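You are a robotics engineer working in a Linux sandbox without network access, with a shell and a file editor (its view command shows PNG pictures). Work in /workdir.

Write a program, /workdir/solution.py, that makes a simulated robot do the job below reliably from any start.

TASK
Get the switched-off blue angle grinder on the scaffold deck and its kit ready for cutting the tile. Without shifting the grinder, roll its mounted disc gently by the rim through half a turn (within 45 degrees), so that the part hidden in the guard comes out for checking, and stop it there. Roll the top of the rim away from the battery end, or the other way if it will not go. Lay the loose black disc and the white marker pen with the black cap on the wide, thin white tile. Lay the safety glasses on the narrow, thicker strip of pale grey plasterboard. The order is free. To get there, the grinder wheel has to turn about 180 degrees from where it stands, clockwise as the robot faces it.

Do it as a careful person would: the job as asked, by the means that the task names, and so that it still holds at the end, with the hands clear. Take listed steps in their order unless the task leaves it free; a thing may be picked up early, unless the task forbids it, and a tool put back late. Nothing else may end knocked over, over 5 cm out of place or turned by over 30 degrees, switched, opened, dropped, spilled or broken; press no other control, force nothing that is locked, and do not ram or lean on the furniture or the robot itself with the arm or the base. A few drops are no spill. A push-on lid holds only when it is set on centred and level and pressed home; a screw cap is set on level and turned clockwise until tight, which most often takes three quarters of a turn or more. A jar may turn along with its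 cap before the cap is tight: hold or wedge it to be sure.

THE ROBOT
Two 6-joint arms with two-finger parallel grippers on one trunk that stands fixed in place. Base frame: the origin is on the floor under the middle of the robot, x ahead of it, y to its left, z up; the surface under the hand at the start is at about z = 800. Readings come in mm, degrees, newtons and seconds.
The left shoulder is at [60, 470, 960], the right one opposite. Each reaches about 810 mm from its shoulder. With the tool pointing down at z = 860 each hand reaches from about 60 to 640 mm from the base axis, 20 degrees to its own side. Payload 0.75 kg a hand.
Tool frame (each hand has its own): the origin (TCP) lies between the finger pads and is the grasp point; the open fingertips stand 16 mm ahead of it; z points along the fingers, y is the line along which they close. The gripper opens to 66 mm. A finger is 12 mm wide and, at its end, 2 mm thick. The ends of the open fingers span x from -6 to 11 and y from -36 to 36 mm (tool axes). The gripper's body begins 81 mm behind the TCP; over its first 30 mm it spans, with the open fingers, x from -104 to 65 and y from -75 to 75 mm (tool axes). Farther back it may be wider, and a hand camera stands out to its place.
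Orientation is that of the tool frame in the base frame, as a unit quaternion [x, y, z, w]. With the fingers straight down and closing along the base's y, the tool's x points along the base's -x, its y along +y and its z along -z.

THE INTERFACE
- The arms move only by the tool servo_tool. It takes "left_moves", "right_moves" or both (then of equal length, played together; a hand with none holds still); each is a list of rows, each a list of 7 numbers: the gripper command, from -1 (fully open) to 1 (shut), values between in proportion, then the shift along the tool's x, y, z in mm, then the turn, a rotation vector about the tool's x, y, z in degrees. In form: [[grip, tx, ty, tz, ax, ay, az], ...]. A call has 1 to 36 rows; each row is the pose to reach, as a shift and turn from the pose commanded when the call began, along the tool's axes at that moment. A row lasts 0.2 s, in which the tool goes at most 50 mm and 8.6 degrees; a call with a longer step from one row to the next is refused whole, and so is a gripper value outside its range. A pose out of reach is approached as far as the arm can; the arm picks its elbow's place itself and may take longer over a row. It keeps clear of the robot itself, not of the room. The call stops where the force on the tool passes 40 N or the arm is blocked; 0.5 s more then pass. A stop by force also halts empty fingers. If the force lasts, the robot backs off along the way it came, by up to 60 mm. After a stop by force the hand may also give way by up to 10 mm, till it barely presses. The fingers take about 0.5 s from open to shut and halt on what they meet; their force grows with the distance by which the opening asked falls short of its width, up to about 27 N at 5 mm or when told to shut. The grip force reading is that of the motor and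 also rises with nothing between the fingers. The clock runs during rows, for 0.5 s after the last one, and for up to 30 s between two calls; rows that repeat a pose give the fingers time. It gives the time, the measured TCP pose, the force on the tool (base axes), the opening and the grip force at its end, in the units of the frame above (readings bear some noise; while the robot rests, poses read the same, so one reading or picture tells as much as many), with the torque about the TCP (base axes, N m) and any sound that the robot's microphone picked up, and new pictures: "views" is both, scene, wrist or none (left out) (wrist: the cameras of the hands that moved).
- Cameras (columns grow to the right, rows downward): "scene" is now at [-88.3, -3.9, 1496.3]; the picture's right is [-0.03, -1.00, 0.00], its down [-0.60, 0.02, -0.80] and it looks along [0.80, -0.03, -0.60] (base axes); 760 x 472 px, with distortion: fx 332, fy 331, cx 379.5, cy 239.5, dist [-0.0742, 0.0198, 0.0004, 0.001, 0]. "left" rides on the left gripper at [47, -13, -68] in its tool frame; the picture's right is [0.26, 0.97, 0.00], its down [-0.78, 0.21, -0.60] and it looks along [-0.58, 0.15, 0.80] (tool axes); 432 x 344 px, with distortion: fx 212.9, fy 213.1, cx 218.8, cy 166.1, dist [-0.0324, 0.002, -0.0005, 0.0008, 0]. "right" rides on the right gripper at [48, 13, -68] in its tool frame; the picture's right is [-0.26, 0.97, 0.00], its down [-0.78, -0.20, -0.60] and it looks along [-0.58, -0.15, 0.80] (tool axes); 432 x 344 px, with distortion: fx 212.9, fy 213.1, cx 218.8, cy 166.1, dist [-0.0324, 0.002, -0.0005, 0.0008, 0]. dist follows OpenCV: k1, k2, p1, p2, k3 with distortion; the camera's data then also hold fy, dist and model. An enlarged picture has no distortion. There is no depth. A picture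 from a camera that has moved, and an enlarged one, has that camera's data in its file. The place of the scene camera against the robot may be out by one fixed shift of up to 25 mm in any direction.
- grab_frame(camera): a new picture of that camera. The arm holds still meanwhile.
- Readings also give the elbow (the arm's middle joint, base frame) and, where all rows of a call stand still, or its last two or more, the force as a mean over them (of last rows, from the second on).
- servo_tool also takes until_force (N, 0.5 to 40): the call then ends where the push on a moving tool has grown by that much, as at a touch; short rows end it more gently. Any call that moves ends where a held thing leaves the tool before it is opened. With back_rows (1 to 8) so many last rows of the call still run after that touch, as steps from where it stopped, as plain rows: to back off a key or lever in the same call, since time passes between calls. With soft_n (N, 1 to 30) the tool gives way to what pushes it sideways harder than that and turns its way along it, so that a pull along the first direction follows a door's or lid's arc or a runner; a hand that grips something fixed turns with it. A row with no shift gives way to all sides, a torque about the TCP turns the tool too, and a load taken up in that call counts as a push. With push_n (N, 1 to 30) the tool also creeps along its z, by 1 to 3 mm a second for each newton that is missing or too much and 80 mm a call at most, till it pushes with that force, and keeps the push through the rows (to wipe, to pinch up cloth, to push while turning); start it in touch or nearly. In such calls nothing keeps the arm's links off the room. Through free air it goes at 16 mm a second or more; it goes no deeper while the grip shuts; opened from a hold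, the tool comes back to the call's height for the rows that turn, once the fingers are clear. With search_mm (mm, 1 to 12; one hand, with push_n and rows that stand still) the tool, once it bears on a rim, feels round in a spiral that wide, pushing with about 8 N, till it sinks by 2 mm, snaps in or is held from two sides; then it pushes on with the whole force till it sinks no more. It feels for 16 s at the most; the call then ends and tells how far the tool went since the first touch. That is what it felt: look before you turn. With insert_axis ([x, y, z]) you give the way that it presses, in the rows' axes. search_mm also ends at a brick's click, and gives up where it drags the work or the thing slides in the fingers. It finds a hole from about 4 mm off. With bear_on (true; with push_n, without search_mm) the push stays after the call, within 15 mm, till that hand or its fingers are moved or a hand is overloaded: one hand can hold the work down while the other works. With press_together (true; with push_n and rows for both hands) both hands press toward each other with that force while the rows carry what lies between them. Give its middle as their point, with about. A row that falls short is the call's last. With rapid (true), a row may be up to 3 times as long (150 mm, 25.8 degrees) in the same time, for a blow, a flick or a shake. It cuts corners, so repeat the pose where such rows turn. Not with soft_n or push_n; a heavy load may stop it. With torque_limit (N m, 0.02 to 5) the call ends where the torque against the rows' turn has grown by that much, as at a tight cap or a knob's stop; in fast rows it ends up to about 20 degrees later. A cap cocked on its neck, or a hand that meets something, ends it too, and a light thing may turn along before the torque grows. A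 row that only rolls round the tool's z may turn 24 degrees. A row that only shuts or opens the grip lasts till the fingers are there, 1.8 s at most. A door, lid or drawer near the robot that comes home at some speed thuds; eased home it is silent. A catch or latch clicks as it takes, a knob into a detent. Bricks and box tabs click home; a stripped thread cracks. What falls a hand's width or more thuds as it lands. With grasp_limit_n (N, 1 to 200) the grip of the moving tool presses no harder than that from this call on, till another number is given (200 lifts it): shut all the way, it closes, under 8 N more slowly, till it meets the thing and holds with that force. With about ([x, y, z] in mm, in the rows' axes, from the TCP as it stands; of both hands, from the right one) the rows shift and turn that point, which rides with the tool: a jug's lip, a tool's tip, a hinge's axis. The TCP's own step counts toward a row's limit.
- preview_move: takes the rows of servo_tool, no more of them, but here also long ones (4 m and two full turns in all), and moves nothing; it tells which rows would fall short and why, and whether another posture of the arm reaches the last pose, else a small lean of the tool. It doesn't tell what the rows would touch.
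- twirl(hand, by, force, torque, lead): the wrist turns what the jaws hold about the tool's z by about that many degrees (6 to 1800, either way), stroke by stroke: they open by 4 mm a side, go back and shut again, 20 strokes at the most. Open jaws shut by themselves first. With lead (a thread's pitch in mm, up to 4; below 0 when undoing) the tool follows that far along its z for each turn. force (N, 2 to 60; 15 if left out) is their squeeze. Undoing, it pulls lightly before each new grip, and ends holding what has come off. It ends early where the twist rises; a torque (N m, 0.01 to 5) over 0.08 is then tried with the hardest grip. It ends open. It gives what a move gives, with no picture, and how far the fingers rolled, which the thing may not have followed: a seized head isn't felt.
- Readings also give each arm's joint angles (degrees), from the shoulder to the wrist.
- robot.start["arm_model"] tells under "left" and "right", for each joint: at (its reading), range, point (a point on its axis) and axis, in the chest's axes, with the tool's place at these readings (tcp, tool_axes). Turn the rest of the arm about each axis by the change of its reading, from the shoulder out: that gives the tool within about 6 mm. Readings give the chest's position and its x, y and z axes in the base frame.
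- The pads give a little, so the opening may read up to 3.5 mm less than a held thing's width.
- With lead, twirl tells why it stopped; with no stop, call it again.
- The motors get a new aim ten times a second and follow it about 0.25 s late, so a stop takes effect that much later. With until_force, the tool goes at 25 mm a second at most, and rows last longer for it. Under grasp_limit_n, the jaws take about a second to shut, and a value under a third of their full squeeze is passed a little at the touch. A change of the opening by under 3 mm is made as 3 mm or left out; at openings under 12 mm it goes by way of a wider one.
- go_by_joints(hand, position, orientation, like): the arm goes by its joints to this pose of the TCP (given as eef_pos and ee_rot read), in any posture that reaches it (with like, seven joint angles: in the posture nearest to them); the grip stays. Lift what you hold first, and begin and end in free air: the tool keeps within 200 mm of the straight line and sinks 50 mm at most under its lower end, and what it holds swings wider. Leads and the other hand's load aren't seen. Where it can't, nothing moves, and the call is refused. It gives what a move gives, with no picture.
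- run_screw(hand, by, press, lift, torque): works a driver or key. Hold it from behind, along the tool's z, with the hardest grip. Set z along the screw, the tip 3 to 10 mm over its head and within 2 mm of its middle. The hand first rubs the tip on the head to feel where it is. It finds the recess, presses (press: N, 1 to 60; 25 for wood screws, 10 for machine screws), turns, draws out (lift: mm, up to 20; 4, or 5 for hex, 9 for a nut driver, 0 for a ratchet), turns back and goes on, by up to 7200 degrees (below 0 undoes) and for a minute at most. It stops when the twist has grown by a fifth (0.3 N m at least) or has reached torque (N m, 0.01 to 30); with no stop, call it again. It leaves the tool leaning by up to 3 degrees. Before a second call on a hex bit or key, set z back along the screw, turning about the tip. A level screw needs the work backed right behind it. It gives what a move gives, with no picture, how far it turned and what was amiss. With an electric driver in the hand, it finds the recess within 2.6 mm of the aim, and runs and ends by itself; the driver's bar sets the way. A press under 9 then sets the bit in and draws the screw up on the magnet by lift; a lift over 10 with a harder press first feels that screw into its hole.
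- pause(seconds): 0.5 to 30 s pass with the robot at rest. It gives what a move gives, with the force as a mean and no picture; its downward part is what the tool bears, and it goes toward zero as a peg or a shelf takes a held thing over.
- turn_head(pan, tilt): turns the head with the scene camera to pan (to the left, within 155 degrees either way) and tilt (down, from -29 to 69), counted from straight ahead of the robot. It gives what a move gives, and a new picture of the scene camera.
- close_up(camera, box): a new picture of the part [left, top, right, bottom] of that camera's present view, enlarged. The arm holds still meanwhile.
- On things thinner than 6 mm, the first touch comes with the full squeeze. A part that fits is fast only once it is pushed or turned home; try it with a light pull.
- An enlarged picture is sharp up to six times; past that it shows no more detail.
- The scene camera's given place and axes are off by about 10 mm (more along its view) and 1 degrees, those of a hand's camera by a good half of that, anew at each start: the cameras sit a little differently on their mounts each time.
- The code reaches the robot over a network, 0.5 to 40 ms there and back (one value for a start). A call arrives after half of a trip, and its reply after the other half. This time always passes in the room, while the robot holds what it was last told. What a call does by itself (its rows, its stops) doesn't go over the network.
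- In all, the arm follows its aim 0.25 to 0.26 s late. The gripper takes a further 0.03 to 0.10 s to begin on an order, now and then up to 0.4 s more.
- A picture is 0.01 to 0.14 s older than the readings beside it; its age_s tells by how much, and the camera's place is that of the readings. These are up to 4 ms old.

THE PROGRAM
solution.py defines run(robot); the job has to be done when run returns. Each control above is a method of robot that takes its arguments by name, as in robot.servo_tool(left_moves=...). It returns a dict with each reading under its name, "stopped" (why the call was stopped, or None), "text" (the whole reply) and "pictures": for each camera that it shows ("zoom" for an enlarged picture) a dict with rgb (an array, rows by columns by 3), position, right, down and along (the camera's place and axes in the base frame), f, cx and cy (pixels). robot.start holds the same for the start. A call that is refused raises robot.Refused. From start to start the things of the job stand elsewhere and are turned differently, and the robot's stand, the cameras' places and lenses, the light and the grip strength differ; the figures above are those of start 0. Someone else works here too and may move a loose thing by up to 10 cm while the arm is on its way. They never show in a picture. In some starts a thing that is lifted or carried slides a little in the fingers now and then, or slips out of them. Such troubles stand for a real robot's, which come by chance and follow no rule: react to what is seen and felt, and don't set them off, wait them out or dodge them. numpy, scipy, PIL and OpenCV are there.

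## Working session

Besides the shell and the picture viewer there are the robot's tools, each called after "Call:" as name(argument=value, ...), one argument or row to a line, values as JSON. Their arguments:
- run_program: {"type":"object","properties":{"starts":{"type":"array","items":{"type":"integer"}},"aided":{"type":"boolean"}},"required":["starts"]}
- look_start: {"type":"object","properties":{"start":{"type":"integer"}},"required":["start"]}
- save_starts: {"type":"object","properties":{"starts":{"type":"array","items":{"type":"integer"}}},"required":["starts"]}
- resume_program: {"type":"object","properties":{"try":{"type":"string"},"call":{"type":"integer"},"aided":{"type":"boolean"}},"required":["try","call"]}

Start 0 reads:
t: 0.0
left_eef_pos: [389.3, 152.9, 979.4]
left_ee_rot: [0.001, 1.0, 0.004, -0.003]
left_wrist_force: [0.1, -0.5, 0.4]
left_ft_torque: [0.01, 0.03, -0.05]
left_gripper_width: 66.1
left_gripper_force: 0.0
left_joint angles: [43.9, 20.8, 0.0, 76.8, -0.1, 83.0, 43.9]
left_elbow: [177.1, 356.9, 1219.0]
right_eef_pos: [357.8, -216.8, 1071.4]
right_ee_rot: [0.0, 1.0, -0.003, -0.004]
right_wrist_force: [-0.1, 0.6, -1.2]
right_ft_torque: [-0.08, 0.03, 0.01]
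right_gripper_width: 66.1
right_gripper_force: 0.0
right_joint angles: [40.4, 6.6, 0.0, 79.6, 0.0, 94.5, 40.3]
right_elbow: [131.1, -408.7, 1251.0]
chest position: [-0.1, -0.0, 960.0]
chest axes: [[1.0, 0.0, 0.0], [0.0, 1.0, 0.0], [0.0, 0.0, 1.0]]
head pan, tilt: [-1.9, 37.2]
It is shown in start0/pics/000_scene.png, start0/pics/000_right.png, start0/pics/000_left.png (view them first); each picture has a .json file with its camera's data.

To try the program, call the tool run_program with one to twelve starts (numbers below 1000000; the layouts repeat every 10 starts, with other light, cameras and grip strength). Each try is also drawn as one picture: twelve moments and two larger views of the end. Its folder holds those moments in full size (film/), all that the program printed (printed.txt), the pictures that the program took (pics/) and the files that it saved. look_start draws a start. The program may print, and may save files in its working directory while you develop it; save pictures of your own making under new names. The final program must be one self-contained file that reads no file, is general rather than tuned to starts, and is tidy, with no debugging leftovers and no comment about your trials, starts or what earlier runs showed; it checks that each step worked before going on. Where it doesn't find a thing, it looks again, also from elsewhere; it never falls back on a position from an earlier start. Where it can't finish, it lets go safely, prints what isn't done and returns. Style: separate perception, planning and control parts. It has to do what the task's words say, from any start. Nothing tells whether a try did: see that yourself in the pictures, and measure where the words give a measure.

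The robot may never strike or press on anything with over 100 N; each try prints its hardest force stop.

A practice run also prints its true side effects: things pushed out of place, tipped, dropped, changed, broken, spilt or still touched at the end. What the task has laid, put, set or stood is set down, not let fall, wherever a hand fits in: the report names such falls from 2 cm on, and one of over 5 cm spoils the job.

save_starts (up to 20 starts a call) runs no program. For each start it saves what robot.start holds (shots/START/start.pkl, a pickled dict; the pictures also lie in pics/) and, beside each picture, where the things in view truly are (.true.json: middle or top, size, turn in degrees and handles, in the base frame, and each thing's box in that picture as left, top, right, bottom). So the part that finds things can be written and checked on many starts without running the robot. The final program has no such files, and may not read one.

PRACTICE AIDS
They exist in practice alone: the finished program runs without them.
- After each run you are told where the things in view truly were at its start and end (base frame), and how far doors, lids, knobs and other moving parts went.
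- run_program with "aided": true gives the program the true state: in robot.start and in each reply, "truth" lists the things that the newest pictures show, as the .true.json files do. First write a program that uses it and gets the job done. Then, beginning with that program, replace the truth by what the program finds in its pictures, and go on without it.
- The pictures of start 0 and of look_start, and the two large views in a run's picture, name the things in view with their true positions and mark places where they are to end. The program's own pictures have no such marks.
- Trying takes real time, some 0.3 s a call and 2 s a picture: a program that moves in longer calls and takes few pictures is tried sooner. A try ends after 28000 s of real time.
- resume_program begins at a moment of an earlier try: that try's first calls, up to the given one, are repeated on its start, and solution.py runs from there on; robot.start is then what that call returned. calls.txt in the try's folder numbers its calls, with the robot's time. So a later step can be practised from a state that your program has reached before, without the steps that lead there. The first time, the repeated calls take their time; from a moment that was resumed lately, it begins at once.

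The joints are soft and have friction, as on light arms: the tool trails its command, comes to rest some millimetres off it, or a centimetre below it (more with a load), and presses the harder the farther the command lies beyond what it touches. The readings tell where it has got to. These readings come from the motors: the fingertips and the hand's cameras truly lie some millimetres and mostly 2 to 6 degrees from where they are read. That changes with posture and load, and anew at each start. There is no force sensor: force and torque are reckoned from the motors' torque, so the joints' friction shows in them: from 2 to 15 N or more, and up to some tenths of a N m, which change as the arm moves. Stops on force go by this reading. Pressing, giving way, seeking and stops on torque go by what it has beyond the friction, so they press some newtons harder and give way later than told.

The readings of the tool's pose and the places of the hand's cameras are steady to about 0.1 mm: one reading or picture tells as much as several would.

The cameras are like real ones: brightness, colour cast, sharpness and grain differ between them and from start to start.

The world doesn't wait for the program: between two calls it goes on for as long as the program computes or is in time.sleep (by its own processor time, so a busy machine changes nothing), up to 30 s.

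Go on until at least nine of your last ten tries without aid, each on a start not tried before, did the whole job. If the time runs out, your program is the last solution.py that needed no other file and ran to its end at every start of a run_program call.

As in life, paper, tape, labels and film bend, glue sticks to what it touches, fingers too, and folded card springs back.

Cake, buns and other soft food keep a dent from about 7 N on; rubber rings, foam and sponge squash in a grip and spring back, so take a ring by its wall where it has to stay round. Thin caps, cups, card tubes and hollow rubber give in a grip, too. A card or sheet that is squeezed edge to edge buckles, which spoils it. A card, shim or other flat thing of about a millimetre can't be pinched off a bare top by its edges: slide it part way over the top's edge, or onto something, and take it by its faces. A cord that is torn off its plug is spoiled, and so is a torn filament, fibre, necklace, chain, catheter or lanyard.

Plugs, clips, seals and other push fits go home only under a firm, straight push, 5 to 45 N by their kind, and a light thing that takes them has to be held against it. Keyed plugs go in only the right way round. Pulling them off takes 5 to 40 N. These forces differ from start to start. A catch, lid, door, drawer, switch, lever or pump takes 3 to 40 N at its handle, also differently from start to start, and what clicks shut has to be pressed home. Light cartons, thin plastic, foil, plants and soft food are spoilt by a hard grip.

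```bash
cd /workdir; ls -laR . | head -50; cat start0/pics/*.json; nproc; free -g; python3 -V; pip list 2>/dev/null
```

```text
.:
total 16
drwxr-xr-x  4 agent agent 4096 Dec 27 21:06 .
drwxr-xr-x 22 root  root  4096 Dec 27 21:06 ..
drwxr-xr-x  2 agent agent 4096 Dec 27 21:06 pics
drwxr-xr-x  3 agent agent 4096 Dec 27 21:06 start0

./pics:
total 8
drwxr-xr-x 2 agent agent 4096 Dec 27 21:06 .
drwxr-xr-x 4 agent agent 4096 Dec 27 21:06 ..

./start0:
total 12
drwxr-xr-x 3 agent agent 4096 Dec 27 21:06 .
drwxr-xr-x 4 agent agent 4096 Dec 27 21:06 ..
drwxr-xr-x 2 agent agent 4096 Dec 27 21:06 pics

./start0/pics:
total 992
drwxr-xr-x 2 agent agent   4096 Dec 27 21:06 .
drwxr-xr-x 3 agent agent   4096 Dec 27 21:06 ..
-rw-r--r-- 1 agent agent    273 Jan  1  1970 000_left.json
-rw-r--r-- 1 agent agent 223648 Jan  1  1970 000_left.png
-rw-r--r-- 1 agent agent    274 Jan  1  1970 000_right.json
-rw-r--r-- 1 agent agent 223304 Jan  1  1970 000_right.png
-rw-r--r-- 1 agent agent    273 Jan  1  1970 000_scene.json
-rw-r--r-- 1 agent agent 544240 Jan  1  1970 000_scene.png
{"position": [342.3, 140.1, 1047.5], "right": [-0.2549, 0.9669, 0.0095], "down": [0.7803, 0.1999, 0.5926], "along": [0.571, 0.1585, -0.8054], "f": 212.9, "cx": 218.8, "cy": 166.1, "fy": 213.1, "dist": [-0.0324, 0.002, -0.0005, 0.0008, 0], "model": "radial", "age_s": 0.043}{"position": [310.6, -204.8, 1139.6], "right": [0.2552, 0.9669, -0.01], "down": [0.7802, -0.1998, 0.5927], "along": [0.5711, -0.1591, -0.8054], "f": 212.9, "cx": 218.8, "cy": 166.1, "fy": 213.1, "dist": [-0.0324, 0.002, -0.0005, 0.0008, 0], "model": "radial", "age_s": 0.03}{"position": [-88.3, -3.9, 1496.3], "right": [-0.0329, -0.9995, 0.0], "down": [-0.6042, 0.0199, -0.7966], "along": [0.7962, -0.0262, -0.6045], "f": 332.0, "cx": 379.5, "cy": 239.5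, "fy": 331.0, "dist": [-0.0742, 0.0198, 0.0004, 0.001, 0], "model": "radial", "age_s": 0.023}2
               total        used        free      shared  buff/cache   available
Mem:               3           0           3           0           0           3
Swap:              0           0           0
Python 3.13.15
```

View /workdir/start0/pics/000_scene.png

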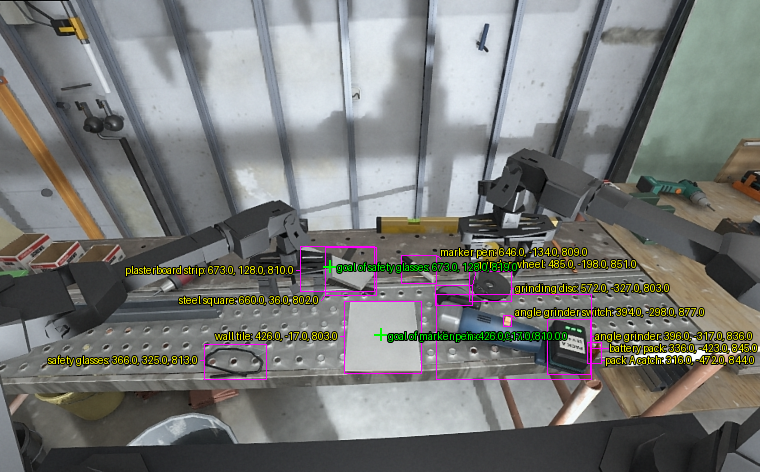

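View /workdir/start0/pics/000_right.png

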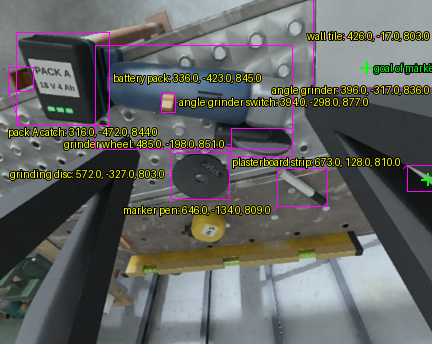

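View /workdir/start0/pics/000_left.png

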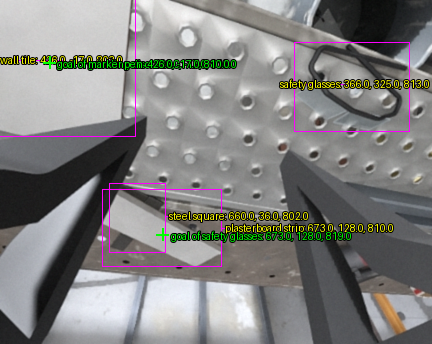

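Call:
save_starts(
  starts=[0,1,2,3,4,5,6,7,8,9,10,11,12,13,14,15,16,17,18,19],
)

```text
shots/0: start.pkl, pics/000_scene.true.json, pics/000_right.true.json, pics/000_left.true.json
shots/1: start.pkl, pics/000_scene.true.json, pics/000_right.true.json, pics/000_left.true.json
shots/2: start.pkl, pics/000_scene.true.json, pics/000_right.true.json, pics/000_left.true.json
shots/3: start.pkl, pics/000_scene.true.json, pics/000_right.true.json, pics/000_left.true.json
shots/4: start.pkl, pics/000_scene.true.json, pics/000_right.true.json, pics/000_left.true.json
shots/5: start.pkl, pics/000_scene.true.json, pics/000_right.true.json, pics/000_left.true.json
shots/6: start.pkl, pics/000_scene.true.json, pics/000_right.true.json, pics/000_left.true.json
shots/7: start.pkl, pics/000_scene.true.json, pics/000_right.true.json, pics/000_left.true.json
shots/8: start.pkl, pics/000_scene.true.json, pics/000_right.true.json, pics/000_left.true.json
shots/9: start.pkl, pics/000_scene.true.json, pics/000_right.true.json, pics/000_left.true.json
shots/10: start.pkl, pics/000_scene.true.json, pics/000_right.true.json, pics/000_left.true.json
shots/11: start.pkl, pics/000_scene.true.json, pics/000_right.true.json, pics/000_left.true.json
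shots/12: start.pkl, pics/000_scene.true.json, pics/000_right.true.json, pics/000_left.true.json
shots/13: start.pkl, pics/000_scene.true.json, pics/000_right.true.json, pics/000_left.true.json
shots/14: start.pkl, pics/000_scene.true.json, pics/000_right.true.json, pics/000_left.true.json
shots/15: start.pkl, pics/000_scene.true.json, pics/000_right.true.json, pics/000_left.true.json
shots/16: start.pkl, pics/000_scene.true.json, pics/000_right.true.json, pics/000_left.true.json
shots/17: start.pkl, pics/000_scene.true.json, pics/000_right.true.json, pics/000_left.true.json
shots/18: start.pkl, pics/000_scene.true.json, pics/000_right.true.json, pics/000_left.true.json
shots/19: start.pkl, pics/000_scene.true.json, pics/000_right.true.json, pics/000_left.true.json
```

Call:
look_start(
  start=1,
)

```text
t: 0.0
left_eef_pos: [340.1, 99.7, 978.7]
left_ee_rot: [0.0, 1.0, 0.006, -0.004]
left_wrist_force: [0.0, -0.9, 0.3]
left_ft_torque: [0.07, 0.06, -0.03]
left_gripper_width: 66.0
left_gripper_force: 0.0
left_joint angles: [52.9, 22.3, 0.0, 74.6, 0.0, 83.9, 52.9]
left_elbow: [162.1, 335.0, 1215.0]
right_eef_pos: [368.1, -198.2, 1004.1]
right_ee_rot: [0.0, 1.0, -0.005, -0.004]
right_wrist_force: [-0.5, -0.1, 0.7]
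right_ft_torque: [-0.03, 0.04, -0.02]
right_gripper_width: 66.0
right_gripper_force: 0.2
right_joint angles: [41.4, 11.1, 0.0, 86.4, 0.0, 83.2, 41.3]
right_elbow: [147.1, -393.0, 1242.8]
chest position: [0.1, 0.1, 960.0]
chest axes: [[1.0, 0.0, 0.0], [0.0, 1.0, 0.0], [0.0, 0.0, 1.0]]
head pan, tilt: [-10.9, 50.6]
pictures: runs/002_start1/pics/000_scene.png, runs/002_start1/pics/000_right.png, runs/002_start1/pics/000_left.png
```

```bash
cd /workdir; ls shots/0 shots/0/pics; cat shots/0/pics/000_scene.true.json; echo; python3 -c "
import pickle
d=pickle.load(open('shots/0/start.pkl','rb'))
for k,v in d.items():
    if k=='pictures':
        for kk,vv in v.items(): print(kk,{a:(b if a!='rgb' else b.shape) for a,b in vv.items()})
    else: print(k,repr(v))
"; python3 -c "import numpy, scipy, cv2, PIL; print(numpy.__version__, scipy.__version__, cv2.__version__, PIL.__version__)"; python3 -c "import torch"; python3 -c "import sklearn"; python3 -c "import matplotlib"; which gcc g++ cc
```

```text
shots/0:
pics
start.pkl

shots/0/pics:
000_left.json
000_left.png
000_left.true.json
000_right.json
000_right.png
000_right.true.json
000_scene.json
000_scene.png
000_scene.true.json
{"time_s": 0.0, "things": [{"name": "grinder wheel", "centre": [485.0, -198.0, 851.0], "moves": "turns", "axis": [0.92, -0.4, 0.0], "pivot": [485.0, -198.0, 851.0], "now": -0.0, "shut_open": [0.0, 360.0], "box": [435, 285, 472, 305]}, {"name": "grinding disc", "centre": [572.0, -327.0, 803.0], "size": [115.0, 112.0, 6.0], "yaw": 30.0, "tilt": 0, "foot_top_z": [800.0, 806.0], "box": [469, 271, 511, 301]}, {"name": "wall tile", "centre": [426.0, -17.0, 803.0], "size": [170.0, 200.0, 7.0], "yaw": 87.0, "tilt": 0, "foot_top_z": [800.0, 807.0], "box": [344, 301, 421, 373]}, {"name": "marker pen", "centre":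 [646.0, -134.0, 809.0], "size": [130.0, 19.0, 19.0], "yaw": 36.0, "tilt": 0, "foot_top_z": [799.0, 819.0], "box": [401, 255, 436, 283]}, {"name": "safety glasses", "centre": [366.0, 325.0, 813.0], "size": [143.0, 91.0, 29.0], "yaw": 83.0, "tilt": 0, "foot_top_z": [798.0, 828.0], "box": [204, 344, 266, 379]}, {"name": "plasterboard strip", "centre": [673.0, 128.0, 810.0], "size": [270.0, 75.0, 12.0], "yaw": -122.0, "tilt": 1, "foot_top_z": [800.0, 820.0], "box": [300, 246, 374, 291]}, {"name": "angle grinder switch", "centre": [394.0, -298.0, 877.0], "handles": [[397.0, -299.0, 881.0]], "moves": "turns", "axis": [-0.4, -0.92, 0.0], "pivot": [391.0, -297.0, 870.0], "now": -0.0, "shut_open": [0.0, 60.0], "box": [503, 315, 511, 326]}, {"name": "angle grinder", "centre": [396.0, -317.0, 836.0], "size": [344.0, 106.0, 72.0], "yaw": 67.0, "tilt": 0, "foot_top_z": [799.0, 872.0], "box": [436, 294, 591, 379]}, {"name": "battery pack", "centre": [336.0, -423.0, 845.0], "size": [70.0, 100.0, 50.0], "yaw": 67.0, "tilt": 0, "foot_top_z": [820.0, 870.0], "box": [547, 319, 590, 374]}, {"name": "steel square", "centre": [660.0, 36.0, 802.0], "size": [170.0, 144.0, 4.0], "yaw": -22.0, "tilt": 0, "foot_top_z": [800.0, 804.0], "box": [325, 247, 376, 295]}, {"name": "pack A catch", "centre": [316.0, -472.0, 844.0], "handles": [[314.0, -476.0, 864.0]], "moves": "turns", "axis": [-0.92, 0.4, 0.0], "pivot": [320.0, -460.0, 850.0], "now": -0.0, "shut_open": [0.0, 28.0], "box": [587, 342, 601, 363]}]}
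stopped None
text 't: 0.0\nleft_eef_pos: [389.3, 152.9, 979.4]\nleft_ee_rot: [0.001, 1.0, 0.004, -0.003]\nleft_wrist_force: [0.1, -0.5, 0.4]\nleft_ft_torque: [0.01, 0.03, -0.05]\nleft_gripper_width: 66.1\nleft_gripper_force: 0.0\nleft_joint angles: [43.9, 20.8, 0.0, 76.8, -0.1, 83.0, 43.9]\nleft_elbow: [177.1, 356.9, 1219.0]\nright_eef_pos: [357.8, -216.8, 1071.4]\nright_ee_rot: [0.0, 1.0, -0.003, -0.004]\nright_wrist_force: [-0.1, 0.6, -1.2]\nright_ft_torque: [-0.08, 0.03, 0.01]\nright_gripper_width: 66.1\nright_gripper_force: 0.0\nright_joint angles: [40.4, 6.6, 0.0, 79.6, 0.0, 94.5, 40.3]\nright_elbow: [131.1, -408.7, 1251.0]\nchest position: [-0.1, -0.0, 960.0]\nchest axes: [[1.0, 0.0, 0.0], [0.0, 1.0, 0.0], [0.0, 0.0, 1.0]]\nhead pan, tilt: [-1.9, 37.2]'
t 0.0
left_eef_pos [389.3, 152.9, 979.4]
left_ee_rot [0.001, 1.0, 0.004, -0.003]
left_wrist_force [0.1, -0.5, 0.4]
left_ft_torque [0.01, 0.03, -0.05]
left_gripper_width 66.1
left_gripper_force 0.0
left_joint angles [43.9, 20.8, 0.0, 76.8, -0.1, 83.0, 43.9]
left_elbow [177.1, 356.9, 1219.0]
right_eef_pos [357.8, -216.8, 1071.4]
right_ee_rot [0.0, 1.0, -0.003, -0.004]
right_wrist_force [-0.1, 0.6, -1.2]
right_ft_torque [-0.08, 0.03, 0.01]
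right_gripper_width 66.1
right_gripper_force 0.0
right_joint angles [40.4, 6.6, 0.0, 79.6, 0.0, 94.5, 40.3]
right_elbow [131.1, -408.7, 1251.0]
chest position [-0.1, -0.0, 960.0]
chest axes [[1.0, 0.0, 0.0], [0.0, 1.0, 0.0], [0.0, 0.0, 1.0]]
head pan, tilt [-1.9, 37.2]
scene {'position': array([ -88.3,   -3.9, 1496.3]), 'right': array([-0.0329, -0.9995,  0.    ]), 'down': array([-0.6042,  0.0199, -0.7966]), 'along': array([ 0.7962, -0.0262, -0.6045]), 'f': 332.0, 'cx': 379.5, 'cy': 239.5, 'fy': 331.0, 'dist': array([-0.0742,  0.0198,  0.0004,  0.001 ,  0.    ]), 'model': 'radial', 'age_s': 0.023, 'rgb': (472, 760, 3)}
right {'position': array([ 310.6, -204.8, 1139.6]), 'right': array([ 0.2552,  0.9669, -0.01  ]), 'down': array([ 0.7802, -0.1998,  0.5927]), 'along': array([ 0.5711, -0.1591, -0.8054]), 'f': 212.9, 'cx': 218.8, 'cy': 166.1, 'fy': 213.1, 'dist': array([-0.0324,  0.002 , -0.0005,  0.0008,  0.    ]), 'model': 'radial', 'age_s': 0.03, 'rgb': (344, 432, 3)}
left {'position': array([ 342.3,  140.1, 1047.5]), 'right': array([-0.2549,  0.9669,  0.0095]), 'down': array([0.7803, 0.1999, 0.5926]), 'along': array([ 0.571 ,  0.1585, -0.8054]), 'f': 212.9, 'cx': 218.8, 'cy': 166.1, 'fy': 213.1, 'dist': array([-0.0324,  0.002 , -0.0005,  0.0008,  0.    ]), 'model': 'radial', 'age_s': 0.043, 'rgb': (344, 432, 3)}
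arm_model {'left': {'at': [43.95, 20.84, 0.0, 76.84, -0.05, 83.05, 43.86], 'range': [[-175.0, 175.0], [-104.0, 70.0], [0.0, 0.0], [2.0, 178.0], [-175.0, 175.0], [-105.0, 126.0], [-175.0, 175.0]], 'point': [[60.0, 470.0, -48.0], [60.0, 470.0, 0.0], [60.0, 470.0, 0.0], [176.9, 357.3, 259.2], [319.6, 219.8, 232.5], [391.0, 151.0, 219.1], [390.1, 152.0, 114.4]], 'axis': [[0.0, 0.0, -1.0], [0.694, 0.72, 0.0], [0.0, 0.0, 0.0], [0.694, 0.72, 0.0], [-0.7135, 0.6878, 0.1336], [0.6941, 0.7199, 0.0009], [0.0085, -0.0094, 0.9999]], 'slides': [False, False, False, False, False, False, False], 'tcp': [389.3, 152.9, 19.4], 'tool_axes': [[-1.0, 0.0009, 0.0077], [0.001, 1.0, 0.0094], [-0.0077, 0.0094, -0.9999]]}, 'right': {'at': [40.36, 6.6, 0.0, 79.57, 0.02, 94.48, 40.27], 'range': [[-175.0, 175.0], [-104.0, 70.0], [0.0, 0.0], [2.0, 178.0], [-175.0, 175.0], [-105.0, 126.0], [-175.0, 175.0]], 'point': [[60.0, -470.0, -48.1], [60.0, -470.0, 0.0], [60.0, -470.0, 0.0], [131.4, -409.3, 291.2], [283.4, -280.1, 304.5], [359.4, -215.5, 311.2], [358.5, -216.2, 206.5]], 'axis': [[0.0, 0.0, 1.0], [-0.6476, 0.762, 0.0], [0.0, 0.0, 0.0], [-0.6476, 0.762, 0.0], [0.7603, 0.6462, 0.0668], [-0.6476, 0.762, 0.0003], [-0.0088, -0.0071, -0.9999]], 'slides': [False, False, False, False, False, False, False], 'tcp': [357.8, -216.9, 111.5], 'tool_axes': [[-1.0, -0.0008, 0.008], [-0.0009, 1.0, -0.0071], [-0.008, -0.0071, -0.9999]]}}
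2.3.5 1.16.1 4.12.0 12.3.0Traceback (most recent call last):
  File "<string>", line 1, in <module>
    import torch
ModuleNotFoundError: No module named 'torch'
Traceback (most recent call last):
  File "<string>", line 1, in <module>
    import sklearn
ModuleNotFoundError: No module named 'sklearn'
Traceback (most recent call last):
  File "<string>", line 1, in <module>
    import matplotlib
ModuleNotFoundError: No module named 'matplotlib'
which: no gcc in (/usr/local/sbin:/usr/local/bin:/usr/sbin:/usr/bin:/sbin:/bin)
which: no g++ in (/usr/local/sbin:/usr/local/bin:/usr/sbin:/usr/bin:/sbin:/bin)
which: no cc in (/usr/local/sbin:/usr/local/bin:/usr/sbin:/usr/bin:/sbin:/bin)
```

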